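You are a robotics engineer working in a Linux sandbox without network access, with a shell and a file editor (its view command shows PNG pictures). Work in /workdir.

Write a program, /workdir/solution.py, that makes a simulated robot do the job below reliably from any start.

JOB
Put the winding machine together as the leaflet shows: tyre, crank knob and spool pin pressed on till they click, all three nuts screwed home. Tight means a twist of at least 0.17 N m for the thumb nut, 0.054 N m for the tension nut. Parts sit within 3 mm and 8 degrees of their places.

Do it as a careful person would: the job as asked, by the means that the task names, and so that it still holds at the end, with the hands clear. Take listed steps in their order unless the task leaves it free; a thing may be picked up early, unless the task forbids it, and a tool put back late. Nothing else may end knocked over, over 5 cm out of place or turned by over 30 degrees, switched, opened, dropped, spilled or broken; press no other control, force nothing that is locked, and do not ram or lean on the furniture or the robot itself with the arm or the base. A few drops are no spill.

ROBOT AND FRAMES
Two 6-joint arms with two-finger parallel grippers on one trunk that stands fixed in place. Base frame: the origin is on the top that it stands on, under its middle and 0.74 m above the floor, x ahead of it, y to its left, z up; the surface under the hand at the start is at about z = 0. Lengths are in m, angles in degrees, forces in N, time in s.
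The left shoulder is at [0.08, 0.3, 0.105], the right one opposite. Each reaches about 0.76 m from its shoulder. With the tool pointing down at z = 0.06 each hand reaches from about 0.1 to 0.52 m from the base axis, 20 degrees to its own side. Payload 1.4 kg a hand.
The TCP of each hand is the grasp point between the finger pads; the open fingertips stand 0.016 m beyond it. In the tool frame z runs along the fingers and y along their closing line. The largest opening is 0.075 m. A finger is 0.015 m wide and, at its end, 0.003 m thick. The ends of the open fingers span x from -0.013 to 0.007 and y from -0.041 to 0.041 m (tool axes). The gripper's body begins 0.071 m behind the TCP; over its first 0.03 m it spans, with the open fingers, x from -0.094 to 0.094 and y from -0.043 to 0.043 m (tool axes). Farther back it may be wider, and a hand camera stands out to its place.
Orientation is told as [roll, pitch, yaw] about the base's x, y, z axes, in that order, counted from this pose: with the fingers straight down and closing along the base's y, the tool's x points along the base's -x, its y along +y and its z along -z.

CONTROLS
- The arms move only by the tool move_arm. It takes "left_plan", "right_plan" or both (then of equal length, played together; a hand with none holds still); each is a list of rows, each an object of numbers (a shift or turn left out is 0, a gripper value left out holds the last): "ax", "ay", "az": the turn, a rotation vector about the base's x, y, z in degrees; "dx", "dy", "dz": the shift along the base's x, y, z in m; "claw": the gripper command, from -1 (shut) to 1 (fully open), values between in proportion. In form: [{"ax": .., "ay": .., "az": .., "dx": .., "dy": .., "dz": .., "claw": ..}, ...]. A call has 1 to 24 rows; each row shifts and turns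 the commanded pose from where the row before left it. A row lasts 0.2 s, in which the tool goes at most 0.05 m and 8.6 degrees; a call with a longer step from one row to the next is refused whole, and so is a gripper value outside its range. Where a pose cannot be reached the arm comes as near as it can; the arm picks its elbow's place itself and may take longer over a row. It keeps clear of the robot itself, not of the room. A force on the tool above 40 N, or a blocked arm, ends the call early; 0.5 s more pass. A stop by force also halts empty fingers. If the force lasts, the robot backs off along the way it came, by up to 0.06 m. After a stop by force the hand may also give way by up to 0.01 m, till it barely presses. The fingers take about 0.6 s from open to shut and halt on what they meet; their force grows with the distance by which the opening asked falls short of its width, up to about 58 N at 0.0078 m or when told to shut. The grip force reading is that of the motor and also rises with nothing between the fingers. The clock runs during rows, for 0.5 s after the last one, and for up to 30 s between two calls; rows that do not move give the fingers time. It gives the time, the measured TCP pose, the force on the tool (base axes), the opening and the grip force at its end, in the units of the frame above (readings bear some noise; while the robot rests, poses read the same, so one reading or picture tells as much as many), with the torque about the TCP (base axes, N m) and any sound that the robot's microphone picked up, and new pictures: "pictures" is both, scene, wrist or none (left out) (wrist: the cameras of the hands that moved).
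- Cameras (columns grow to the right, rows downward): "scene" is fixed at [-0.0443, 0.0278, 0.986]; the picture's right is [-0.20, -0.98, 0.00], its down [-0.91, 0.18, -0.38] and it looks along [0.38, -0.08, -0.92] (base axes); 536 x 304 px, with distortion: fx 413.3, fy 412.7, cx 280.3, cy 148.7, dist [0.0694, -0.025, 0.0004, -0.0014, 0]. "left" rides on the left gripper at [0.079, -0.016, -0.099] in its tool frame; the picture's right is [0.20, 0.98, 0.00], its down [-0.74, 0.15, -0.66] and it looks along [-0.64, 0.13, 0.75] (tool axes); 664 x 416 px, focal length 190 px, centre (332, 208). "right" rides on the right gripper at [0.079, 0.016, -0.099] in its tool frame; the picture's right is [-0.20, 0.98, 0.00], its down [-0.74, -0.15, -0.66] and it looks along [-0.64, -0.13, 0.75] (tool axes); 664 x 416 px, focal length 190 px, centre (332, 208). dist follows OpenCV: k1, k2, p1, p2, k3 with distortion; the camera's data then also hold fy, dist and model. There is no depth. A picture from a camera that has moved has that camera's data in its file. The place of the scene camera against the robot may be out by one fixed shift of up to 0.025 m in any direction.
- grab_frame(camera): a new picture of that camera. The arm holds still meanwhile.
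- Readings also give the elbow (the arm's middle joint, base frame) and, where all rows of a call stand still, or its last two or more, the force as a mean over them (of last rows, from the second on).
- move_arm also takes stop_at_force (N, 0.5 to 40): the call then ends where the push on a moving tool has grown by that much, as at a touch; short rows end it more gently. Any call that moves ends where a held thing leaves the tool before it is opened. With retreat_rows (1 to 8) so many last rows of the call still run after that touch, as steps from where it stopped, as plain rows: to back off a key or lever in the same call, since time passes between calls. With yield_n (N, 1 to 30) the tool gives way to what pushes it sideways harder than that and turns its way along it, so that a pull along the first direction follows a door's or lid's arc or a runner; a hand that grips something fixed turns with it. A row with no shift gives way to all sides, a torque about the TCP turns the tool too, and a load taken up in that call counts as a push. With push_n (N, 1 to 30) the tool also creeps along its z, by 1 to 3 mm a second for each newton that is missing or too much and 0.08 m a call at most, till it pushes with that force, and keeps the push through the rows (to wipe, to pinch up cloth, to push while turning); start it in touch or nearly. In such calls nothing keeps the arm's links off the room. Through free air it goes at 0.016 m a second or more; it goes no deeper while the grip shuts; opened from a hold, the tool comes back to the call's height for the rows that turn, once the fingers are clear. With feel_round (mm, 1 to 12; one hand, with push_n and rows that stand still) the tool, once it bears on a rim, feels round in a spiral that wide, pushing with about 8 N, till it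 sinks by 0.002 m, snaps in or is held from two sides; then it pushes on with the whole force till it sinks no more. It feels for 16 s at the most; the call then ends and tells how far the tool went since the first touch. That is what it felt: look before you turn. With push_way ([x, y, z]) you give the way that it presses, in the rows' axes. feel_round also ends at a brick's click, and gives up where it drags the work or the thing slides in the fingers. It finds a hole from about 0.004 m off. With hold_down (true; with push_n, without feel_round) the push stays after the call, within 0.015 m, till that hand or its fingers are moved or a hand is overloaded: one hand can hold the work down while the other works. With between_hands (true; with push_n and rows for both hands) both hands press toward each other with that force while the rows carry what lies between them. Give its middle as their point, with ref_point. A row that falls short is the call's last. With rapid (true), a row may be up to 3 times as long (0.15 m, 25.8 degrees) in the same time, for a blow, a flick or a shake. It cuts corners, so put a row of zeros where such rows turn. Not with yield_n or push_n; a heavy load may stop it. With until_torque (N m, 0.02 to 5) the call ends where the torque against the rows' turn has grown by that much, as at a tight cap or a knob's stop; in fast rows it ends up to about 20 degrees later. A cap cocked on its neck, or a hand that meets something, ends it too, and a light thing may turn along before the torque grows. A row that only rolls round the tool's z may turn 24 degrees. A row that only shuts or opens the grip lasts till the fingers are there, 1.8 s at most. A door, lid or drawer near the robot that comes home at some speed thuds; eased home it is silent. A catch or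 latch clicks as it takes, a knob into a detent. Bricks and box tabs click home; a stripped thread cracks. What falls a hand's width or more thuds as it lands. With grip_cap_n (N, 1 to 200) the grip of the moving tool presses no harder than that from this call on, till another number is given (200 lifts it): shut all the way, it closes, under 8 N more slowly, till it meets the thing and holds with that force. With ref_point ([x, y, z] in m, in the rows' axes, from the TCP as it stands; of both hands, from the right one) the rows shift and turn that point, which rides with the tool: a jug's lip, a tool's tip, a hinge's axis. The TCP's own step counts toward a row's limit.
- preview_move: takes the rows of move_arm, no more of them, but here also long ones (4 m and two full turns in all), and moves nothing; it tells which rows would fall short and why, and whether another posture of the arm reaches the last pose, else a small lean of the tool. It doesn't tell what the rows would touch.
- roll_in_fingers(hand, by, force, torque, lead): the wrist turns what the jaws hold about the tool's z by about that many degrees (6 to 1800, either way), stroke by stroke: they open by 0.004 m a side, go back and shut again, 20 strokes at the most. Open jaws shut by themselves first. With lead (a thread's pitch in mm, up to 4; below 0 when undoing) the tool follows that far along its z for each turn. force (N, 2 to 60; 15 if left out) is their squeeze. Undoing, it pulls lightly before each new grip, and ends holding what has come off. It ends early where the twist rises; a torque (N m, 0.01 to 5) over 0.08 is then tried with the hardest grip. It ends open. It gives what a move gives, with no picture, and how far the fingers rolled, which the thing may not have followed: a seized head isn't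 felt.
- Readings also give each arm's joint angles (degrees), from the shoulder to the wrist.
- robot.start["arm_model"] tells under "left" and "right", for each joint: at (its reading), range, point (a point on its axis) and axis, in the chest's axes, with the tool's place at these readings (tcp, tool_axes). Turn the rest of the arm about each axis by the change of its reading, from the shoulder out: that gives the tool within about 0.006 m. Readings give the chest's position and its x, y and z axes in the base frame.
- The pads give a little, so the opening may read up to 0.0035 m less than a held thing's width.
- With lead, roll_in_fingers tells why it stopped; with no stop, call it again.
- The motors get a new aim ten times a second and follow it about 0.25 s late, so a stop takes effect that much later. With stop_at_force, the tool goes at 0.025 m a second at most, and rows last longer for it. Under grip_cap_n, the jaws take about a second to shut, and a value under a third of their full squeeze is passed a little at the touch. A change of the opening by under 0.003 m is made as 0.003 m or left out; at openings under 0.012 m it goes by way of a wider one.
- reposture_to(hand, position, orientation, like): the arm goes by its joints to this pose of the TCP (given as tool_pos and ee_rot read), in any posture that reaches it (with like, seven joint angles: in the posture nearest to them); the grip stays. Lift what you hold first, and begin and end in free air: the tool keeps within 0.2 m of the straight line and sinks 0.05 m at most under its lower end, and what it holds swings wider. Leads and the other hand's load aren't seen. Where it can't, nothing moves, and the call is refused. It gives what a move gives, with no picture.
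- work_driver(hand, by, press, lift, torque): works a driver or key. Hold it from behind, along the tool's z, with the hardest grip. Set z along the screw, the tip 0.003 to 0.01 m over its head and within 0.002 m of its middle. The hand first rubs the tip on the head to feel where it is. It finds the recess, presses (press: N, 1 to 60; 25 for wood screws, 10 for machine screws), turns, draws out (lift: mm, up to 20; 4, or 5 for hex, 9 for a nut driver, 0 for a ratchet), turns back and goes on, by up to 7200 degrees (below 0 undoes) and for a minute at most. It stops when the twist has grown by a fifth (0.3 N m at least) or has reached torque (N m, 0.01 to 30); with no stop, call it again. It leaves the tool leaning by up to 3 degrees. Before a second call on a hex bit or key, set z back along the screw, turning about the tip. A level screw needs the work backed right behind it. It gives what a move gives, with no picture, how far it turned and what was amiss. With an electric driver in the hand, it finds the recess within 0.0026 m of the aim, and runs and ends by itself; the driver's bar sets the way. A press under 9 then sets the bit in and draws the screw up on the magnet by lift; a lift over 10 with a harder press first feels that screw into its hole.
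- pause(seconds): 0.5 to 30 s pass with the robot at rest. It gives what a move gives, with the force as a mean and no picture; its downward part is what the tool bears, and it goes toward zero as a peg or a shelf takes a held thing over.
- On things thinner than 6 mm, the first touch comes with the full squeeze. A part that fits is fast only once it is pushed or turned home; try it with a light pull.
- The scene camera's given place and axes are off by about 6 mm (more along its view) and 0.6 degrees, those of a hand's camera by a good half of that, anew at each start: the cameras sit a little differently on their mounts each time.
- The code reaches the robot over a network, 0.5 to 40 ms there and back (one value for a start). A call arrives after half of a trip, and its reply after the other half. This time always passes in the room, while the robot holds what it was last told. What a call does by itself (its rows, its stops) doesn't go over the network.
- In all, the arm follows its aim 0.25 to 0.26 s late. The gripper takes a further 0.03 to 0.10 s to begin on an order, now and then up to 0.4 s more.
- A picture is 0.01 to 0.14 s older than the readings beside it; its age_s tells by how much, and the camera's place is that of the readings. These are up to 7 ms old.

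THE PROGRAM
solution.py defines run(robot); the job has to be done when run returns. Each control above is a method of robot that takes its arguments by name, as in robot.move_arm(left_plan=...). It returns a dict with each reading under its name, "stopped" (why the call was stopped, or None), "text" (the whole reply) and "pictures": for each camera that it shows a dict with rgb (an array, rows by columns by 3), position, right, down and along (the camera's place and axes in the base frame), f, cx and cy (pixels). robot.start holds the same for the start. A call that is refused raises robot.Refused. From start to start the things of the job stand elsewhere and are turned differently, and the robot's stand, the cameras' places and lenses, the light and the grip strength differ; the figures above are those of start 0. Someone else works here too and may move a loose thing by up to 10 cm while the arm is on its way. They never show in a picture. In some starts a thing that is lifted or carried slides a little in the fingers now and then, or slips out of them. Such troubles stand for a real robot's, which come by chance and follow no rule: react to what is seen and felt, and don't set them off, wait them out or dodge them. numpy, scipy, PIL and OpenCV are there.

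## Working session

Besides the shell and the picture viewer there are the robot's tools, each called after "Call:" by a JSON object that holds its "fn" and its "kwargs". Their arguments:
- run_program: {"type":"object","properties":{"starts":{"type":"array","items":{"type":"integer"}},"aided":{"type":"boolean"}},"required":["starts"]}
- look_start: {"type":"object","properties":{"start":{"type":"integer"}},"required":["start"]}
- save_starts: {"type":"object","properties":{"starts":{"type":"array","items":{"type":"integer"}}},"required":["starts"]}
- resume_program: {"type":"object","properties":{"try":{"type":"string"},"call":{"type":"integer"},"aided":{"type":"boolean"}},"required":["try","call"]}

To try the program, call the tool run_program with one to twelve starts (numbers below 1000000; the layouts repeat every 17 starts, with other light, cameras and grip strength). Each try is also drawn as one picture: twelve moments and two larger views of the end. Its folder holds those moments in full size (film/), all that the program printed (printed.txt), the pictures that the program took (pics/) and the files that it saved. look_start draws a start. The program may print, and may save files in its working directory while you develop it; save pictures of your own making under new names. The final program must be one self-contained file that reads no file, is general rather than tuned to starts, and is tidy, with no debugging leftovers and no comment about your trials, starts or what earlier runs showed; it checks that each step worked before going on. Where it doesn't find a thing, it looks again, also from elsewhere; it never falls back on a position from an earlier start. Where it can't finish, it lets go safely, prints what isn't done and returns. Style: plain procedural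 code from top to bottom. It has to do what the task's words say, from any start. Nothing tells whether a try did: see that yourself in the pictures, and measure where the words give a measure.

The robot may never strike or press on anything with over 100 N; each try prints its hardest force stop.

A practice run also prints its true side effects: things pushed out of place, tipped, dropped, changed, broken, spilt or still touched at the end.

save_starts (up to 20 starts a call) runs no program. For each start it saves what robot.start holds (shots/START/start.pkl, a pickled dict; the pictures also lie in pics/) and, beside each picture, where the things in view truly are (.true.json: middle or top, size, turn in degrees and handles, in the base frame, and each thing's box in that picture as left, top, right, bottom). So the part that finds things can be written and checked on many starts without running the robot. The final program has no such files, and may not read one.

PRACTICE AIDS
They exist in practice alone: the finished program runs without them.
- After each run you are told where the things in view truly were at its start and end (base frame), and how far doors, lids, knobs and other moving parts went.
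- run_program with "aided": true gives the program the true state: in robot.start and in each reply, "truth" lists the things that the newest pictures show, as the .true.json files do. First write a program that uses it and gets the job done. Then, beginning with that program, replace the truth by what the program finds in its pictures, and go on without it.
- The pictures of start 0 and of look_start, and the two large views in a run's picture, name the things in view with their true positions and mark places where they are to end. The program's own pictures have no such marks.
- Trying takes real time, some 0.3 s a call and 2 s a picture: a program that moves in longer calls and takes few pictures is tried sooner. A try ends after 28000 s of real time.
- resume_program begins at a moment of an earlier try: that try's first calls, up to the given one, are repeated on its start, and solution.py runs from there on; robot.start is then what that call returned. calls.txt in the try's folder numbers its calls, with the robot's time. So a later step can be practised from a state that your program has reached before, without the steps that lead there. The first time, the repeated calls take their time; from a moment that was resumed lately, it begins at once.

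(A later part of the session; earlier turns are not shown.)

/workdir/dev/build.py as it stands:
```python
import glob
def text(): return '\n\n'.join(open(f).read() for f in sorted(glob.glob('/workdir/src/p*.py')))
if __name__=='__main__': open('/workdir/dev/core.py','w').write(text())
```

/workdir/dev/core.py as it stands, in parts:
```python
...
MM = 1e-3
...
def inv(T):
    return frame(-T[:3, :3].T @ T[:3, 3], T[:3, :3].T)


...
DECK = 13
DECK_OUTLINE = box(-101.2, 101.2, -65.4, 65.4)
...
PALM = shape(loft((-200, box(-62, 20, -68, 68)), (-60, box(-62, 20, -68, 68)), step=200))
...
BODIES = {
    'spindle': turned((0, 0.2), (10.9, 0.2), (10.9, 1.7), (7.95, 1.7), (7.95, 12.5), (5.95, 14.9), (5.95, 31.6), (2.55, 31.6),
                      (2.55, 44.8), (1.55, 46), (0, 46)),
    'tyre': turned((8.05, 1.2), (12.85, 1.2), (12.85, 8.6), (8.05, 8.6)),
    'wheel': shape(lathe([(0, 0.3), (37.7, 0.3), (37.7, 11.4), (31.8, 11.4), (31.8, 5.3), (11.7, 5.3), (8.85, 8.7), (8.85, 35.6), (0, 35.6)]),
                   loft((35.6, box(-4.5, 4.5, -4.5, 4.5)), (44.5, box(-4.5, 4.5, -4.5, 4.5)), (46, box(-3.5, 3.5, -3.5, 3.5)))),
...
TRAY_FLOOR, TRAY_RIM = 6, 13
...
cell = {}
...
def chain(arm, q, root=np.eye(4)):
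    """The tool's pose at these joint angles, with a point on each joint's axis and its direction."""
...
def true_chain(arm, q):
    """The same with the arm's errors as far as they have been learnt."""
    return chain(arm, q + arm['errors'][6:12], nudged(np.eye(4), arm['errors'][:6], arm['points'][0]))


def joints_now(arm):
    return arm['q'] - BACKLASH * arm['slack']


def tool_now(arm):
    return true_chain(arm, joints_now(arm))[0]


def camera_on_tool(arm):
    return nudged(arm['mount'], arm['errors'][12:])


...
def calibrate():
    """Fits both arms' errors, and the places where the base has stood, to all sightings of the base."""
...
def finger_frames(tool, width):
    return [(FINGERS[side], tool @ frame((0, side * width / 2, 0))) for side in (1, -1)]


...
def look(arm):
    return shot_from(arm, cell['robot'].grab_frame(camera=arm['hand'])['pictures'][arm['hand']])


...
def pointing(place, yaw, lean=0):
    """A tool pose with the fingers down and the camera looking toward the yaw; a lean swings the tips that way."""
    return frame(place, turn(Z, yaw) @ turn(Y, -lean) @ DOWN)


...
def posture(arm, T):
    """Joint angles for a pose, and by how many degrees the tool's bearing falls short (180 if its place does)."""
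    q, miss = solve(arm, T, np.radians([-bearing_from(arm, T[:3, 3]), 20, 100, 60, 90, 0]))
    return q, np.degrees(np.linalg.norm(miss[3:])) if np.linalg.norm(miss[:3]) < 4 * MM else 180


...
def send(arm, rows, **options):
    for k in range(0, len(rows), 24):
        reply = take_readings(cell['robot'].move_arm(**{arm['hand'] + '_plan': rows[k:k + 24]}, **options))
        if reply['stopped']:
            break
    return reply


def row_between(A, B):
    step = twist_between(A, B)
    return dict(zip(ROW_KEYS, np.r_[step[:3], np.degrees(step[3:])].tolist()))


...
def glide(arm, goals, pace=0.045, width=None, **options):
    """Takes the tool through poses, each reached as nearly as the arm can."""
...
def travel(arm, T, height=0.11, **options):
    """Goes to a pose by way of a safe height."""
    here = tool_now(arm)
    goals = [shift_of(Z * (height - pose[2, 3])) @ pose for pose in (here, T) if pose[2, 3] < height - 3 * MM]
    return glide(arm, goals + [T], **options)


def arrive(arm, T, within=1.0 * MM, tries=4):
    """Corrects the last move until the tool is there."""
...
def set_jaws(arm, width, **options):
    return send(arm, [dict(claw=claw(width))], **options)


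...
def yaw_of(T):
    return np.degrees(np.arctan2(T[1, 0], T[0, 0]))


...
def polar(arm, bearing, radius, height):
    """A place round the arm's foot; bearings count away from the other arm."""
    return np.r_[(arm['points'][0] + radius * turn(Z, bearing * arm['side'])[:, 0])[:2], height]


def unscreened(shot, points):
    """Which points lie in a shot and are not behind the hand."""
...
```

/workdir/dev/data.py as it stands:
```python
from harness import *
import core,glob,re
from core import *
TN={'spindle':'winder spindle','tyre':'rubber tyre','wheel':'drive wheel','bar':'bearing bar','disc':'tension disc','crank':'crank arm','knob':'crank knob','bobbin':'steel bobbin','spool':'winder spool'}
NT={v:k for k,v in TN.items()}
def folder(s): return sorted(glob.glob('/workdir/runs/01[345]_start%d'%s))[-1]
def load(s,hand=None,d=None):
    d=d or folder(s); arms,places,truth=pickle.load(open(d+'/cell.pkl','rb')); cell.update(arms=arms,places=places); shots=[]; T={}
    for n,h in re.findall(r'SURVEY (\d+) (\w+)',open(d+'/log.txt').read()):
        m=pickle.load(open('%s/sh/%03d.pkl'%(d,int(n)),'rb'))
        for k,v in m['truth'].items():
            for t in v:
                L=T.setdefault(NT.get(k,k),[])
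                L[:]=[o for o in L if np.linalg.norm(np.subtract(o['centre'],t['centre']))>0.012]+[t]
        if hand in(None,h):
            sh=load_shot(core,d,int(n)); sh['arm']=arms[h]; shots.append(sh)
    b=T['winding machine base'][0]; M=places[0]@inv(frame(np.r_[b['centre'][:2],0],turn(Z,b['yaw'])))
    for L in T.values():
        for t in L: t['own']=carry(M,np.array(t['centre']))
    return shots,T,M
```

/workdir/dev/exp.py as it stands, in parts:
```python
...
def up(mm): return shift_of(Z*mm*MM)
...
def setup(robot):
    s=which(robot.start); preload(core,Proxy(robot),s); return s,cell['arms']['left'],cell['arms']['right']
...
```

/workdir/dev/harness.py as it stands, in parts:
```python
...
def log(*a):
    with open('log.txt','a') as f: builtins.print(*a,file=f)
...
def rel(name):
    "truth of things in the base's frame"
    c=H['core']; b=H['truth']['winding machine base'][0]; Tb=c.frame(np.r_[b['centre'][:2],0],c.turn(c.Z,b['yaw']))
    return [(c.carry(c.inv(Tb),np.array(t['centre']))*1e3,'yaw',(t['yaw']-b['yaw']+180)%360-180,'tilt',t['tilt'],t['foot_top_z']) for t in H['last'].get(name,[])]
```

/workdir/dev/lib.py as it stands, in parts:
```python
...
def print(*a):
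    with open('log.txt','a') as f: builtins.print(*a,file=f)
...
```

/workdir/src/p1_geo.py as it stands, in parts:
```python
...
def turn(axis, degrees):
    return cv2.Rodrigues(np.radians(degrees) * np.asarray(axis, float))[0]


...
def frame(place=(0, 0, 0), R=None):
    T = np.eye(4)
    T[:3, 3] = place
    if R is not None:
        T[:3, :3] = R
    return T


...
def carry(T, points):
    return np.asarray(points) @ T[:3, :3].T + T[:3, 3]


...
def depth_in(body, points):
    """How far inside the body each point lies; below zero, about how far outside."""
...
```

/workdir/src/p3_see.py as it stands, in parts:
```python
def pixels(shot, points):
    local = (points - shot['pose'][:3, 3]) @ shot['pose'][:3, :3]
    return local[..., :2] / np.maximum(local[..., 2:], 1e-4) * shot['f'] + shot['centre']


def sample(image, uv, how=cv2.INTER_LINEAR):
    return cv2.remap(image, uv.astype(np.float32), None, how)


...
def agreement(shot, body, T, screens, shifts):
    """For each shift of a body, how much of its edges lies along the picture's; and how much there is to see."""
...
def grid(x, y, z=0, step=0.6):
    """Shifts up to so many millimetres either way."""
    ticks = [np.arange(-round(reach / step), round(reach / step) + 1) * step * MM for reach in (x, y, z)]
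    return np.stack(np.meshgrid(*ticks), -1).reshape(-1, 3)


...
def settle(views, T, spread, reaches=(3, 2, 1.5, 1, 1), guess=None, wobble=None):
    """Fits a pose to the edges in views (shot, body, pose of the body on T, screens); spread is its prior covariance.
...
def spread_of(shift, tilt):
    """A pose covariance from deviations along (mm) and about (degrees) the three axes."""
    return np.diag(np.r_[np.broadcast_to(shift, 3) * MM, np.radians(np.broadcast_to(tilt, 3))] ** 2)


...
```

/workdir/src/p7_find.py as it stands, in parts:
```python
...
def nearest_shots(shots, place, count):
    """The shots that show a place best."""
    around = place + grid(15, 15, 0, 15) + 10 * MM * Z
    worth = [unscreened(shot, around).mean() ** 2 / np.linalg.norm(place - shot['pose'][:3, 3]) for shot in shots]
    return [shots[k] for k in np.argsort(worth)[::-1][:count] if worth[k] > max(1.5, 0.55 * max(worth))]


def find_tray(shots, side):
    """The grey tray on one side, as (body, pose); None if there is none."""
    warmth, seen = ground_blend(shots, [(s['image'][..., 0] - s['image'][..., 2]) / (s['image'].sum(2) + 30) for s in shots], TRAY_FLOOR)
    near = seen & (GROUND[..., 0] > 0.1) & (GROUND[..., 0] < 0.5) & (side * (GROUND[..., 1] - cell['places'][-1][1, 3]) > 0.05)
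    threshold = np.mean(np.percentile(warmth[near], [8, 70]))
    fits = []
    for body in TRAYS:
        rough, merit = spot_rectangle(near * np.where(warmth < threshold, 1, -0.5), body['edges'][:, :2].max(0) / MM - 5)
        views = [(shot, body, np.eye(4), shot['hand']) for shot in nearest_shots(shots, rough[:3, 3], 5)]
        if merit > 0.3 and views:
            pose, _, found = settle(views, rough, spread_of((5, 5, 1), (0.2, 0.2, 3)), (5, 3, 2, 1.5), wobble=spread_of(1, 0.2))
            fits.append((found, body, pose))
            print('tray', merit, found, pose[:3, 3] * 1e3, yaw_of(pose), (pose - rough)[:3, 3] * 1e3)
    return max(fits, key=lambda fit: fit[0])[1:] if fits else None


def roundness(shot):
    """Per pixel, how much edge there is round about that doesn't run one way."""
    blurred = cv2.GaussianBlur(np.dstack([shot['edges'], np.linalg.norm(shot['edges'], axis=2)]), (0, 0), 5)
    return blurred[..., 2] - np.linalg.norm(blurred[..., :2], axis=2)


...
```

View /workdir/tmp/a.png

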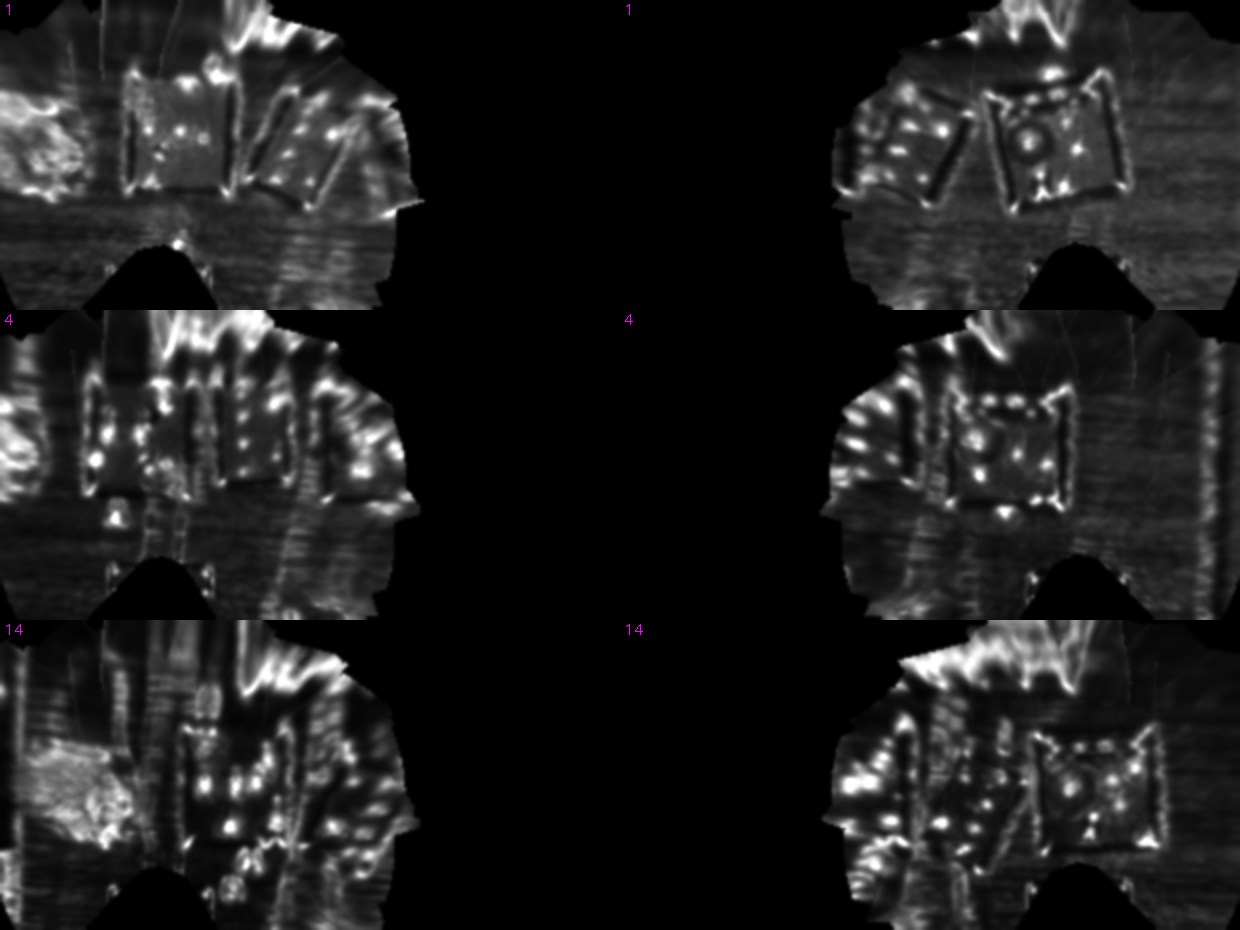

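```bash
cd /workdir; python - <<'E'
s=open('src/p7_find.py').read()
s=s[:s.index("def roundness")]
s=s.replace("            print('tray', merit, found, pose[:3, 3] * 1e3, yaw_of(pose), (pose - rough)[:3, 3] * 1e3)\n","")
s=s.replace("    return max(fits, key=lambda fit: fit[0])[1:] if fits else None\n","""    if not fits:
        return None
    _, body, pose = max(fits, key=lambda fit: fit[0])
    return body, frame(pose[:3, 3] * [1, 1, 0], turn(Z, yaw_of(pose)))
""")
s+='''def floor_at(places):
    """The height of whatever surface lies at each place."""
    height = np.zeros(len(places))
    for body, T in cell['trays']:
        height[(abs(carry(inv(T), places)[:, :2]) < body['edges'][:, :2].max(0) - 3 * MM).all(1)] = TRAY_FLOOR * MM
    height[(abs(carry(inv(cell['places'][-1]), places)[:, :2]) < np.array(DECK_OUTLINE[2]) * MM).all(1)] = DECK * MM
    return height


def middle_of(body):
    return (body['edges'][:, :3].min(0) + body['edges'][:, :3].max(0)) / 2


def attitudes(name, tilts):
    """A part's poses at these tilts and all bearings, its middle over the origin and its lowest point level with it."""
    body = BODIES[name]
    points = body['edges'][:, :3] - middle_of(body)
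    for tilt in tilts:
        leant = points @ turn(Y, tilt).T
        travel_round = np.hypot(*leant[:, :2].T).max() * (1 if name in KEYED else np.sin(np.radians(tilt)))
        for yaw in np.linspace(0, 360, int(2 * np.pi * travel_round / (5 * MM)) + 1, endpoint=False):
            yield frame(-leant[:, 2].min() * Z, turn(Z, yaw) @ turn(Y, tilt)) @ frame(-middle_of(body))


def softened(shot):
    return dict(shot, edges=cv2.GaussianBlur(shot['edges'], (0, 0), 0.9))


def scan(tiles, name, tilts, lifts=(0,)):
    """The poses on the tiles (place, shots) that suit a part's edges best, the likeliest first."""
    body, poses, results = BODIES[name], list(attitudes(name, tilts)), []
    for place, shots in tiles:
        shifts = grid(TILE / 2, TILE / 2, 0, 2)
        shifts[:, 2] = floor_at(place + shifts)
        shifts = np.vstack([shifts + lift * MM * Z for lift in lifts])
        merits = []
        for T in poses:
            scores = [agreement(shot, body, frame(place) @ T, shot['hand'], shifts) for shot in shots]
            merits.append(sum(score for score, _ in scores) / (sum(count for _, count in scores) + 30))
        merits = np.array(merits)
        for _ in range(2):
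            k, i = np.unravel_index(merits.argmax(), merits.shape)
            results.append((merits[k, i], place + shifts[i], frame(place + shifts[i]) @ poses[k]))
            merits[:, np.linalg.norm(shifts - shifts[i], axis=1) < 14 * MM] = -1
    kept = []
    for result in sorted(results, key=lambda result: -result[0]):
        if all(np.linalg.norm(result[1] - other[1]) > 14 * MM for other in kept):
            kept.append(result)
    return [(merit, T) for merit, _, T in kept]


def tiles_round(shots, middle, reach):
    """Square patches of ground round a place, each with the shots that show it best."""
    soft = [softened(shot) for shot in shots]
    tiles = [(place, nearest_shots(soft, place, 2)) for place in middle * [1, 1, 0] + grid(*reach, 0, TILE)]
    return [tile for tile in tiles if tile[1]]
'''
s="TILE = 60\nKEYED = ('bar', 'crank')\n\n\n"+s
open('src/p7_find.py','w').write(s)
E
python dev/build.py; cat > tmp/t2.py <<'E'
import sys; sys.path.insert(0,'/workdir/dev')
from data import *
TI={'spindle':[0],'tyre':[0],'disc':[0],'tension nut':[0,35],'knob':[90],'spool pin':[99],'bobbin':[0],'spool':[0],'wheel':[0],'spacer':[0,45,90],'bar':[0],'thumb nut':[0,35],'crank':[0]}
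LEFT=['spindle','tyre','disc','tension nut','knob','spool pin','bobbin','spool']
for s in map(int,sys.argv[1:]):
  res={}
  for hand in('left','right'):
    shots,T,M=load(s,hand); t0=time.time(); side=shots[0]['arm']['side']
    tr=find_tray(shots,side); cell['trays']=[tr]
    tiles=tiles_round(shots,np.r_[0.3,tr[1][1,3],0],(180,180)); out=[]
    for k in TI:
        if (k in LEFT)!=(side>0): continue
        t1=time.time(); c=scan(tiles,k,TI[k],(0,7) if k in('bar','disc') else (0,)); res[k]=c[:12]
        P=np.array([carry(x[1],middle_of(BODIES[k])) for x in c]); o=[]
        for t in T.get(k,[]):
            d=np.linalg.norm((P-t['own'])[:,:2],axis=1); i=d.argmin(); o.append('#%d/%.0fmm/%.2f'%(i,d[i]*1e3,c[i][0]))
        out.append('%s %s (%.2f,%.2f,%.2f) %.0fs'%(k,' '.join(o),c[0][0],c[1][0],c[2][0],time.time()-t1))
    print(s,hand,len(tiles),' | '.join(out),flush=True); res[hand]=tr
  pickle.dump(res,open('/workdir/tmp/scan%d.pkl'%s,'wb'))
E
OMP_NUM_THREADS=1 python tmp/t2.py 1 4 & OMP_NUM_THREADS=1 python tmp/t2.py 14 15; wait
```

```text
1 left 48 spindle #0/2mm/0.25 (0.25,0.14,0.14) 0s | tyre #0/6mm/0.39 (0.39,0.24,0.23) 0s | disc #1/7mm/0.34 #0/7mm/0.36 (0.36,0.34,0.26) 0s | tension nut #0/11mm/0.32 (0.32,0.29,0.27) 1s | knob #0/3mm/0.21 (0.21,0.19,0.18) 2s | spool pin  (0.27,0.17,0.16) 6s | bobbin #1/5mm/0.30 (0.33,0.30,0.23) 0s | spool #0/9mm/0.41 (0.41,0.17,0.17) 0s
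14 left 49 spindle #0/5mm/0.24 (0.24,0.16,0.14) 0s | tyre #14/23mm/0.12 (0.23,0.22,0.21) 0s | disc #1/6mm/0.32 #0/6mm/0.35 (0.35,0.32,0.32) 0s | tension nut #0/8mm/0.43 (0.43,0.35,0.34) 1s | knob #0/5mm/0.32 (0.32,0.22,0.21) 2s | spool pin #0/7mm/0.29 (0.29,0.22,0.21) 6s | bobbin #1/7mm/0.32 (0.37,0.32,0.25) 0s | spool #0/9mm/0.50 (0.50,0.14,0.14) 0s
14 right 47 wheel #0/2mm/0.39 (0.39,0.10,0.09) 0s | spacer #1/3mm/0.32 #0/3mm/0.46 (0.46,0.32,0.29) 3s | bar #0/2mm/0.59 (0.59,0.36,0.34) 54s | thumb nut #0/3mm/0.45 #1/2mm/0.39 (0.45,0.39,0.23) 1s | crank #0/1mm/0.41 (0.41,0.23,0.21) 5s
1 right 48 wheel #0/2mm/0.29 (0.29,0.10,0.09) 0s | spacer #0/2mm/0.45 #1/2mm/0.33 (0.45,0.33,0.28) 3s | bar #0/1mm/0.45 (0.45,0.32,0.26) 55s | thumb nut #1/3mm/0.24 #0/1mm/0.38 (0.38,0.24,0.24) 1s | crank #0/1mm/0.28 (0.28,0.18,0.17) 5s
15 left 47 spindle #0/9mm/0.17 (0.17,0.17,0.13) 0s | tyre #0/7mm/0.32 (0.32,0.25,0.23) 0s | disc #0/5mm/0.35 #1/3mm/0.32 (0.35,0.32,0.27) 0s | tension nut #5/4mm/0.24 (0.34,0.30,0.28) 1s | knob #0/5mm/0.22 (0.22,0.22,0.20) 2s | spool pin #0/4mm/0.25 (0.25,0.17,0.16) 5s | bobbin #0/6mm/0.33 (0.33,0.28,0.21) 0s | spool #0/5mm/0.38 (0.38,0.20,0.19) 0s
4 left 48 spindle #0/6mm/0.16 (0.16,0.15,0.14) 0s | tyre #0/2mm/0.40 (0.40,0.25,0.24) 0s | disc #0/5mm/0.36 #1/3mm/0.34 (0.36,0.34,0.31) 0s | tension nut #0/6mm/0.40 (0.40,0.38,0.36) 1s | knob #0/3mm/0.30 (0.30,0.21,0.21) 2s | spool pin #0/2mm/0.41 (0.41,0.25,0.22) 6s | bobbin #0/1mm/0.38 (0.38,0.34,0.27) 0s | spool #0/2mm/0.45 (0.45,0.20,0.14) 0s
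4 right 48 wheel #0/0mm/0.37 (0.37,0.11,0.11) 0s | spacer #1/1mm/0.33 #0/2mm/0.41 (0.41,0.33,0.30) 3s | bar #0/1mm/0.45 (0.45,0.32,0.30) 57s | thumb nut #0/1mm/0.42 #1/2mm/0.42 (0.42,0.42,0.24) 1s | crank #0/3mm/0.27 (0.27,0.19,0.18) 5s
15 right 48 wheel #0/1mm/0.32 (0.32,0.09,0.08) 0s | spacer #1/3mm/0.31 #0/1mm/0.37 (0.37,0.31,0.30) 3s | bar #0/2mm/0.54 (0.54,0.39,0.32) 58s | thumb nut #1/3mm/0.37 #0/3mm/0.38 (0.38,0.37,0.25) 1s | crank #0/1mm/0.26 (0.26,0.17,0.17) 5s
```

```bash
cd /workdir; cat > tmp/t3.py <<'E'
import sys; sys.path.insert(0,'/workdir/dev')
from data import *
TI={'spindle':[0],'tyre':[0],'disc':[0],'tension nut':[0,35],'knob':[90],'spool pin':[99],'bobbin':[0],'spool':[0],'wheel':[0],'spacer':[0,45,90],'bar':[0],'thumb nut':[0,35],'crank':[0]}
LEFT=['spindle','tyre','disc','tension nut','knob','spool pin','bobbin','spool']
core.TILE=24
def filling(body):
    P=middle_of(body)+grid(92,40,30,2.0)+0.3*MM; return P[depth_in(body,P)>0.5*MM]
FILL={k:filling(b) for k,b in BODIES.items()}
rows=[]
for s in map(int,sys.argv[1:]):
  for hand in('left','right'):
    shots,T,M=load(s,hand); side=shots[0]['arm']['side']; cell['trays']=[find_tray(shots,side)]; out=[]
    for k in TI:
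        if (k in LEFT)!=(side>0) or k=='bar' and s%4: continue
        for t in T.get(k,[]):
            c=scan(tiles_round(shots,t['own'],(0,0)),k,TI[k],(0,7) if k in('bar','disc') else (0,))
            if not c: out.append(k+' unseen'); continue
            V=nearest_shots(shots,t['own'],4); body=BODIES[k]
            P,_,f=settle([(v,body,np.eye(4),v['hand']) for v in V],c[0][1],spread_of(3,3),(2,1.5,1,1),wobble=spread_of(0.7,0.2))
            e=(carry(P,middle_of(body))-t['own'])*1e3; out.append('%s%s'%(k[:4],e.round().astype(int)))
            for v in V[:3]:
                F=carry(P,FILL[k]); F=F[unscreened(v,F)][:3000]
                if len(F)<5: continue
                col=np.median(sample(v['image'],pixels(v,F)[None])[0],0)
                bg=np.median(v['image'][208::4,::4].reshape(-1,3),0); fing=np.median(v['image'][215:300,320:345].reshape(-1,3),0)
                rows.append((s,k,col,bg,fing,f))
    print(s,hand,' '.join(out),flush=True)
pickle.dump(rows,open('/workdir/tmp/col%s.pkl'%sys.argv[1],'wb'))
E
OMP_NUM_THREADS=1 python tmp/t3.py 0 1 2 3 4 5 6 7 8 > tmp/o1 & OMP_NUM_THREADS=1 python tmp/t3.py 9 10 11 12 13 14 15 16 >tmp/o2; wait; cat tmp/o1 tmp/o2 | sed 's/  */ /g; s/\[ /[/g'
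```

```text
0 left spin[5 6 1] tyre[5 4 -1] disc[1 6 0] disc[3 5 0] tens[5 7 -1] knob[2 -2 1] bobb[3 2 2] spoo[1 8 1]
0 right whee[0 -1 -1] spac[2 0 -2] spac[0 0 -1] bar[1 1 0] thum[0 -1 -1] thum[1 0 -2] cran[0 -1 -1]
1 left spin[2 -1 6] tyre[0 -6 0] disc[5 -4 -7] disc[2 -6 -6] tens[1 -10 -2] knob[2 -4 1] bobb[2 -3 2] spoo[3 -8 0]
1 right whee[0 0 -2] spac[-2 1 1] spac[-2 0 -1] thum[-1 2 0] thum[0 0 -3] cran[-1 1 -1]
2 left spin[-2 2 0] tyre[-1 3 0] disc[-2 3 -1] disc[-2 3 -2] tens[-1 3 4] knob[-3 4 -1] spoo[-2 3 -1] bobb[-1 2 0] spoo[-2 4 -1]
2 right whee[4 9 2] spac[11 10 1] spac[6 9 3] thum[6 6 3] thum[7 5 2] cran[4 7 0]
3 left spindle unseen tyre[3 -1 -1] disc[4 -2 -7] disc[2 -3 -1] tens[1 -5 -1] knob[2 -1 -1] spoo[0 -2 -1] bobb[2 0 -2] spoo[4 -5 -1]
3 right whee[-2 1 -2] spac[-4 0 -1] spac[-2 0 -2] thum[-4 0 0] thum[1 3 0] cran[-2 0 -1]
4 left spin[-2 2 1] tyre[1 3 -1] disc[-2 4 1] disc[0 4 -1] tens[2 5 -2] knob[-1 2 0] spoo[1 4 0] bobb[-2 0 1] spoo[2 0 0]
4 right whee[1 0 -1] spac[2 -1 -2] spac[1 -1 -2] bar[1 2 -1] thum[1 0 0] thum[1 0 -1] cran[1 0 -2]
5 left spin[2 4 1] tyre[4 3 -1] disc[2 4 -1] disc[5 4 -7] tens[4 4 0] knob[2 4 0] bobb[3 4 1] spoo[3 4 0]
5 right whee[-2 2 -1] spac[-1 0 -2] spac[0 0 -2] thum[-1 0 -2] thum[-2 0 0] cran[0 -1 -2]
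6 left spin[-3 -6 1] tyre[0 -4 -2] disc[0 -6 -2] disc[-2 -6 -1] tens[-2 -5 -1] knob[-2 -4 2] bobb[-2 -4 1] spoo[-1 -8 1]
6 right whee[3 -1 -1] spac[2 -1 0] spac[1 0 0] thum[4 1 -1] thum[3 -2 -1] cran[3 0 -1]
7 left spin[-3 -5 2] tyre[-2 -3 -2] disc[-1 -5 -2] disc[-2 -5 -1] tens[-2 -7 0] knob[-3 -4 -1] bobb[-2 -3 0] spoo[-3 -8 0]
7 right whee[0 2 -1] spac[0 0 0] spac[0 1 1] thum[0 0 0] thum[-1 2 1] cran[-1 2 0]
8 left spin[-4 -10 1] tyre[-8 -8 0] disc[-4 -10 -8] disc[-5 -12 -4] tens[-7 -12 2] knob[-8 -6 -1] bobb[-6 -9 0] spoo[-12 -13 -2]
8 right whee[3 1 0] spac[2 0 1] spac[2 -1 3] bar[4 2 -1] thum[4 -1 -1] thum[4 1 -1] cran[3 -1 1]
9 left spin[-1 -3 1] tyre[0 -1 0] disc[2 0 -7] disc[0 -4 -1] tens[0 -2 0] knob[1 0 1] bobb[1 -1 -1] spoo[1 -4 1]
9 right whee[-1 1 -1] spac[-2 0 0] spac[-2 1 -1] thum[-2 0 -2] thum[-2 1 -3] cran[-1 0 -1]
10 left spin[2 4 1] tyre[5 6 -5] disc[2 2 0] disc[2 2 -2] tens[1 1 0] knob[2 2 2] bobb[1 1 5] spoo[2 0 -1]
10 right whee[-4 0 2] spac[-6 0 0] spac[-3 1 2] thum[-2 6 4] thum[-2 -4 4] cran[-5 0 4]
11 left spin[3 6 2] tyre[4 1 0] disc[3 7 -1] disc[4 7 -1] tens[5 8 0] knob[5 6 0] bobb[2 4 1] spoo[3 9 0]
11 right whee[1 0 0] spac[-2 2 3] spac[2 2 -1] thum[0 1 0] thum[1 0 2] cran[1 1 0]
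12 left spin[-3 -10 1] tyre[-3 -12 -1] disc[2 -9 -8] disc[0 -11 -4] tens[-2 -12 -1] knob[-2 -8 -1] spoo[-1 -14 -1] bobb[-2 -11 0] spoo[3 -13 -2]
12 right whee[1 2 -2] spac[1 1 1] spac[3 2 -2] bar[1 2 0] thum[2 0 0] thum[1 0 0] cran[2 1 0]
13 left spin[9 0 1] tyre[8 0 2] disc[6 0 0] disc[8 -2 0] tens[8 1 2] knob[7 -3 2] spoo[7 2 3] bobb[6 -4 4] spoo[7 2 3]
13 right whee[2 0 -1] spac[1 -1 0] spac[2 0 -1] thum[3 -1 -2] thum[4 0 -3] cran[1 -2 -1]
14 left spin[-3 -4 1] tyre[-2 -1 -2] disc[-1 -6 0] disc[-3 -6 0] tens[-3 -8 1] knob[-3 -2 2] spoo[-5 -4 0] bobb[-4 -6 0] spoo[-2 -9 1]
14 right whee[-1 0 0] spac[-2 2 4] spac[-2 0 1] thum[-2 0 0] thum[-1 0 -1] cran[-1 0 1]
15 left spin[8 2 0] tyre[6 2 0] disc[4 4 -1] disc[4 2 -6] tens[4 0 1] knob[4 1 4] spoo[2 2 3] bobb[5 2 4] spoo[5 2 3]
15 right whee[0 2 0] spac[0 2 -1] spac[-1 1 0] thum[2 1 0] thum[-2 2 1] cran[-1 1 1]
16 left spin[2 4 -1] tyre[1 3 -1] disc[0 6 0] disc[2 8 -6] tens[2 8 -1] knob[2 6 2] spoo[2 8 -1] bobb[-1 6 1] spoo[0 7 -1]
16 right whee[0 1 0] spac[0 3 -3] spac[-1 4 0] bar[0 2 -2] thum[0 1 -1] thum[0 2 0] cran[-2 3 1]
```

```bash
cd /workdir; python - <<'E'
s=open('dev/data.py').read()
s=s.replace("sh['arm']=arms[h]; shots.append(sh)","sh['arm']=A=arms[h]; t=true_chain(A,sh['q'])[0]; sh.update(tool=t,pose=t@camera_on_tool(A),hand=finger_frames(t,sh['width'])+[(PALM,t)]); shots.append(sh)")
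open('dev/data.py','w').write(s)
E
OMP_NUM_THREADS=1 python tmp/t3.py 0 1 2 3 4 5 6 7 8 > tmp/o1 & OMP_NUM_THREADS=1 python tmp/t3.py 9 10 11 12 13 14 15 16 >tmp/o2; wait; cat tmp/o1 tmp/o2 | grep left | sed 's/  */ /g; s/\[ /[/g'; python - <<'E'
import pickle,numpy as np
np.set_printoptions(precision=2,suppress=True,linewidth=200)
rows=pickle.load(open('/workdir/tmp/col0.pkl','rb'))+pickle.load(open('/workdir/tmp/col9.pkl','rb'))
for k in dict.fromkeys(r[1] for r in rows):
    R=[r for r in rows if r[1]==k]; c=np.array([r[2] for r in R])+8; bg=np.array([r[3] for r in R])+8; fg=np.array([r[4] for r in R])+8
    q=lambda v:np.percentile(v,[2,15,50,85,98])
    print('%-12s'%k,'L',q(np.log(c.mean(1)/bg.mean(1))),'rg',q(np.log(c[:,0]/c[:,1])),'gb',q(np.log(c[:,1]/c[:,2])),'f',q([r[5] for r in R])[[0,2]])
bg=np.array([r[3] for r in rows])+8;fg=np.array([r[4] for r in rows])+8
print(q(bg.mean(1)),q(np.log(bg[:,0]/bg[:,1])),q(np.log(bg[:,1]/bg[:,2])),q(fg.mean(1)),q(np.log(fg[:,0]/fg[:,1])),q(np.log(fg[:,1]/fg[:,2])))
E
```

```text
0 left spin[0 -2 1] tyre[0 -2 -1] disc[0 -2 0] disc[0 -2 0] tens[-1 -2 1] knob[-2 -2 2] bobb[0 -1 0] spoo[0 -1 1]
1 left spin[4 -1 5] tyre[4 -1 0] disc[4 -1 -1] disc[4 -2 0] tens[4 -2 -2] knob[3 0 1] bobb[3 -2 1] spoo[4 -2 0]
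2 left spin[-2 -1 0] tyre[-1 0 -1] disc[-1 0 -2] disc[-1 0 -2] tens[-1 0 0] knob[-1 0 -1] spoo[-2 0 -1] bobb[-1 0 -1] spoo[-2 1 -1]
3 left spindle unseen tyre[2 0 -1] disc[2 1 -3] disc[3 -1 -1] tens[2 -2 -2] knob[2 0 -1] spoo[2 0 -1] bobb[2 0 -2] spoo[2 -1 -1]
4 left spin[-2 0 1] tyre[0 0 -1] disc[0 4 -6] disc[0 0 -2] tens[0 1 -1] knob[-2 0 -1] spoo[0 0 0] bobb[-2 -1 2] spoo[0 -1 0]
5 left spin[2 0 0] tyre[3 1 -1] disc[3 -2 -2] disc[2 -2 -1] tens[2 -2 0] knob[1 0 -1] bobb[1 0 1] spoo[3 -2 0]
6 left spin[0 0 1] tyre[1 -1 -3] disc[0 0 -2] disc[0 0 0] tens[0 0 -1] knob[-2 0 1] bobb[0 0 1] spoo[0 -1 0]
7 left spin[0 0 2] tyre[1 -1 -2] disc[0 0 -1] disc[0 0 -2] tens[0 -1 0] knob[0 0 -1] bobb[0 0 0] spoo[-1 -1 1]
8 left spin[-2 -4 0] tyre[-2 -2 0] disc[-2 -2 -1] disc[-1 -2 -6] tens[-1 -1 -1] knob[0 -2 1] bobb[-3 -2 0] spoo[-1 -2 0]
9 left spin[0 -1 1] tyre[0 0 1] disc[2 2 -7] disc[1 -2 -1] tens[0 0 0] knob[2 1 2] bobb[1 0 -1] spoo[1 -2 1]
10 left spin[2 1 1] tyre[5 4 -5] disc[2 0 1] disc[0 0 0] tens[1 -1 -1] knob[2 2 0] bobb[1 0 5] spoo[2 -1 -1]
11 left spin[2 3 1] tyre[0 0 0] disc[2 2 -1] disc[2 2 -2] tens[2 2 0] knob[3 2 -1] bobb[-1 0 2] spoo[2 3 0]
12 left spin[-1 0 0] tyre[-1 0 -2] disc[0 1 -1] disc[0 2 -6] tens[-1 4 0] knob[-1 0 -1] spoo[-1 1 0] bobb[-2 0 0] spoo[0 2 -1]
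13 left spin[5 -2 1] tyre[6 -2 0] disc[4 -2 0] disc[4 -4 -1] tens[5 -2 2] knob[4 -3 2] spoo[5 -2 3] bobb[4 -3 4] spoo[5 -2 3]
14 left spin[2 0 0] tyre[2 0 -2] disc[2 0 0] disc[1 0 1] tens[1 -1 -1] knob[1 0 2] spoo[0 1 1] bobb[2 0 -1] spoo[1 -1 1]
15 left spin[8 0 0] tyre[6 0 0] disc[4 2 -1] disc[4 0 -6] tens[4 -3 1] knob[4 -1 4] spoo[2 0 3] bobb[5 0 3] spoo[5 -1 3]
16 left spin[0 0 -1] tyre[0 -1 -1] disc[-1 -1 -2] disc[0 0 -7] tens[-1 0 -1] knob[-1 0 2] spoo[-2 -1 0] bobb[-2 0 2] spoo[-2 -2 -1]
spindle      L [-0.49 -0.34 -0.16  0.09  0.35] rg [-0.01  0.01  0.05  0.13  0.16] gb [-0.01  0.02  0.07  0.13  0.25] f [0.35 0.49]
tyre         L [-1.29 -1.13 -0.98 -0.88 -0.84] rg [-0.01  0.02  0.06  0.11  0.14] gb [-0.01  0.02  0.05  0.1   0.11] f [0.41 0.72]
tension nut  L [-1.02 -0.95 -0.82 -0.67 -0.59] rg [-0.    0.01  0.05  0.09  0.15] gb [-0.03  0.01  0.05  0.1   0.15] f [0.41 0.63]
knob         L [-0.15  0.02  0.14  0.27  0.41] rg [0.09 0.13 0.19 0.24 0.31] gb [0.22 0.28 0.31 0.35 0.42] f [0.37 0.54]
bobbin       L [-0.3  -0.13  0.24  0.45  0.49] rg [-0.03 -0.    0.02  0.06  0.09] gb [-0.02 -0.    0.03  0.08  0.12] f [0.4  0.61]
spool        L [-0.29 -0.23 -0.01  0.37  0.46] rg [0.   0.02 0.5  0.66 0.73] gb [0.   0.05 0.22 0.43 0.5 ] f [0.52 0.64]
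wheel        L [-0.72 -0.63 -0.54 -0.4  -0.22] rg [0.54 0.69 0.82 0.96 1.01] gb [0.01 0.03 0.06 0.11 0.14] f [0.44 0.52]
spacer       L [-1.25 -1.15 -0.95 -0.82 -0.7 ] rg [-0.01  0.01  0.04  0.11  0.17] gb [-0.    0.01  0.04  0.14  0.2 ] f [0.39 0.65]
bar          L [-0.03  0.1   0.2   0.35  0.42] rg [0.   0.02 0.03 0.06 0.07] gb [-0.01  0.01  0.07  0.09  0.1 ] f [0.55 0.57]
thumb nut    L [-0.57 -0.45 -0.17  0.11  0.26] rg [0.   0.12 0.25 0.29 0.32] gb [0.31 0.71 1.   1.07 1.13] f [0.37 0.64]
crank        L [-1.08 -0.93 -0.79 -0.62 -0.47] rg [-0.    0.01  0.03  0.07  0.12] gb [-0.02  0.    0.04  0.08  0.11] f [0.39 0.6 ]
spool pin    L [0.11 0.14 0.31 0.43 0.53] rg [-0.02  0.01  0.03  0.06  0.14] gb [0.02 0.05 0.09 0.11 0.16] f [0.58 0.64]
[123.83 150.63 167.33 186.   200.16] [0.02 0.05 0.09 0.15 0.2 ] [0.06 0.09 0.17 0.24 0.3 ] [ 57.84  66.3   77.67  90.   109.67] [0.01 0.03 0.06 0.1  0.18] [-0.01  0.02  0.05  0.11  0.16]
```

```bash
cd /workdir
cat > solution.py <<'E'
import sys; sys.path.insert(0,'/workdir/dev')
from exp import *
def run(robot):
    s,L,R=setup(robot); rb=cell['robot']
    if s==0:
        travel(L,pointing(polar(L,-20,0.2,0.12),-20))
        for r in(0.075,0.09,0.11,0.13,0.16,0.19):
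            out=[]
            for roll in(-110,-90,-60,-30,0,30,60,90,110):
                for lean in(0,-20):
                    T=pointing(polar(L,-20,r,0.025),-20+roll,lean); q,short=posture(L,T)
                    G=chain(L,q)[0]; mid=up(90)@G
                    rep=rb.r.preview_move(left_plan=[row_between(chain(L,joints_now(L))[0],mid),row_between(mid,G)])
                    log('P',r,roll,lean,round(short),{k:v for k,v in rep.items() if k!='text'} if roll==0 else '',rep['text'][:330].replace('\n',' '))
    else:
        for w in (0.02,):
          set_jaws(L,w)
          for yaw,lean in((-130,-45),(-130,-55),(-130,-65),(-50,35),(-50,42),(-50,50)):
            p=np.array([0.14,0.10,0.06]) if lean<0 else np.array([0.17,0.10,0.06])
            T=pointing(p,yaw,lean); log('LEAN',yaw,lean,posture(L,T)[1]); travel(L,T,0.1); arrive(L,T)
            r=send(L,[dict(dz=-0.004)]*18,stop_at_force=6); t=tool_now(L)
            log('TOUCH',lean,'tip z',carry(t,[0,0,0.016])[2]*1e3,'lean',np.degrees(np.arccos(-t[2,2])),r['stopped']); look(L); rb.grab_frame(camera='scene')
            glide(L,[up(50)@t])
E
```

```text
(no output)
```

Call:
{"fn": "run_program", "kwargs": {"starts": [0,5], "aided": true}}

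```text
start 0: the program ran to its end; ended at 6 s after 109 calls; force stops 0; side effects: none; picture: runs/016_start0/film.png
truly, at the start (base frame, m): winding machine base middle [0.291, 0.002, 0.027], turned 171.0 degrees; winder spindle middle [0.354, 0.2, 0.029], turned -93.0 degrees; drive wheel middle [0.383, -0.184, 0.029], turned -102.0 degrees; spacer middle [0.492, -0.346, 0.008], turned 81.0 degrees; spacer middle [0.401, -0.282, 0.016], turned -31.0 degrees; bearing bar middle [0.449, -0.255, 0.017], turned -102.0 degrees; crank arm middle [0.305, -0.165, 0.016], turned -102.0 degrees; steel bobbin middle [0.165, 0.195, 0.006], turned -102.0 degrees; tension disc middle [0.36, 0.324, 0.016], turned -93.0 degrees; tension disc middle [0.357, 0.262, 0.016], turned -93.0 degrees; winder spool middle [0.404, 0.332, 0.028], turned 17.0 degrees; rubber tyre middle [0.29, 0.225, 0.011], turned -76.0 degrees; thumb nut middle [0.313, -0.301, 0.013], turned 9.0 degrees; thumb nut middle [0.342, -0.263, 0.013], turned 164.0 degrees; crank knob middle [0.159, 0.249, 0.008], turned 117.0 degrees; tension nut middle [0.403, 0.208, 0.013], turned -9.0 degrees
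truly, at the end (base frame, m): winding machine base middle [0.291, 0.002, 0.027], turned 171.0 degrees; winder spindle middle [0.354, 0.2, 0.029], turned -93.0 degrees; drive wheel middle [0.383, -0.184, 0.029], turned -102.0 degrees; spacer middle [0.492, -0.346, 0.008], turned 81.0 degrees; spacer middle [0.401, -0.282, 0.016], turned -31.0 degrees; bearing bar middle [0.449, -0.255, 0.017], turned -102.0 degrees; crank arm middle [0.305, -0.165, 0.016], turned -102.0 degrees; steel bobbin middle [0.165, 0.195, 0.006], turned -102.0 degrees; tension disc middle [0.36, 0.324, 0.016], turned -93.0 degrees; tension disc middle [0.357, 0.262, 0.016], turned -93.0 degrees; winder spool middle [0.404, 0.332, 0.028], turned 17.0 degrees; rubber tyre middle [0.29, 0.225, 0.011], turned -76.0 degrees; thumb nut middle [0.313, -0.301, 0.013], turned 9.0 degrees; thumb nut middle [0.342, -0.263, 0.013], turned 164.0 degrees; crank knob middle [0.159, 0.249, 0.008], turned 117.0 degrees; tension nut middle [0.403, 0.208, 0.013], turned -9.0 degrees

start 5: the program ran to its end; ended at 41 s after 51 calls; force stops 0; side effects: none; picture: runs/016_start5/film.png
truly, at the start (base frame, m): winding machine base middle [0.289, -0.004, 0.027], turned 1.0 degrees; winder spindle middle [0.267, 0.238, 0.029], turned 157.0 degrees; drive wheel middle [0.344, -0.18, 0.029], turned -87.0 degrees; spacer middle [0.339, -0.293, 0.016], turned 83.0 degrees; spacer middle [0.262, -0.321, 0.016], turned 92.0 degrees; bearing bar middle [0.427, -0.23, 0.017], turned -87.0 degrees; crank arm middle [0.264, -0.182, 0.016], turned -87.0 degrees; steel bobbin middle [0.309, 0.251, 0.012], turned -163.0 degrees; tension disc middle [0.347, 0.312, 0.016], turned -90.0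 degrees; tension disc middle [0.347, 0.25, 0.016], turned -90.0 degrees; winder spool middle [0.403, 0.311, 0.028], turned 162.0 degrees; rubber tyre middle [0.14, 0.257, 0.005], turned -83.0 degrees; thumb nut middle [0.279, -0.259, 0.013], turned -87.0 degrees; thumb nut middle [0.313, -0.331, 0.013], turned -6.0 degrees; crank knob middle [0.264, 0.312, 0.014], turned 144.0 degrees; tension nut middle [0.437, 0.198, 0.013], turned -73.0 degrees
truly, at the end (base frame, m): winding machine base middle [0.289, -0.004, 0.027], turned 1.0 degrees; winder spindle middle [0.267, 0.238, 0.029], turned 157.0 degrees; drive wheel middle [0.344, -0.18, 0.029], turned -87.0 degrees; spacer middle [0.339, -0.293, 0.016], turned 83.0 degrees; spacer middle [0.262, -0.321, 0.016], turned 92.0 degrees; bearing bar middle [0.427, -0.23, 0.017], turned -87.0 degrees; crank arm middle [0.264, -0.182, 0.016], turned -87.0 degrees; steel bobbin middle [0.309, 0.251, 0.012], turned -163.0 degrees; tension disc middle [0.347, 0.312, 0.016], turned -90.0 degrees; tension disc middle [0.347, 0.25, 0.016], turned -90.0 degrees; winder spool middle [0.403, 0.311, 0.028], turned 162.0 degrees; thumb nut middle [0.279, -0.259, 0.013], turned -87.0 degrees; thumb nut middle [0.313, -0.331, 0.013], turned -6.0 degrees; crank knob middle [0.264, 0.312, 0.014], turned 144.0 degrees; tension nut middle [0.437, 0.198, 0.013], turned -73.0 degrees; spool pin middle [0.407, 0.248, 0.013], turned 31.0 degrees
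```

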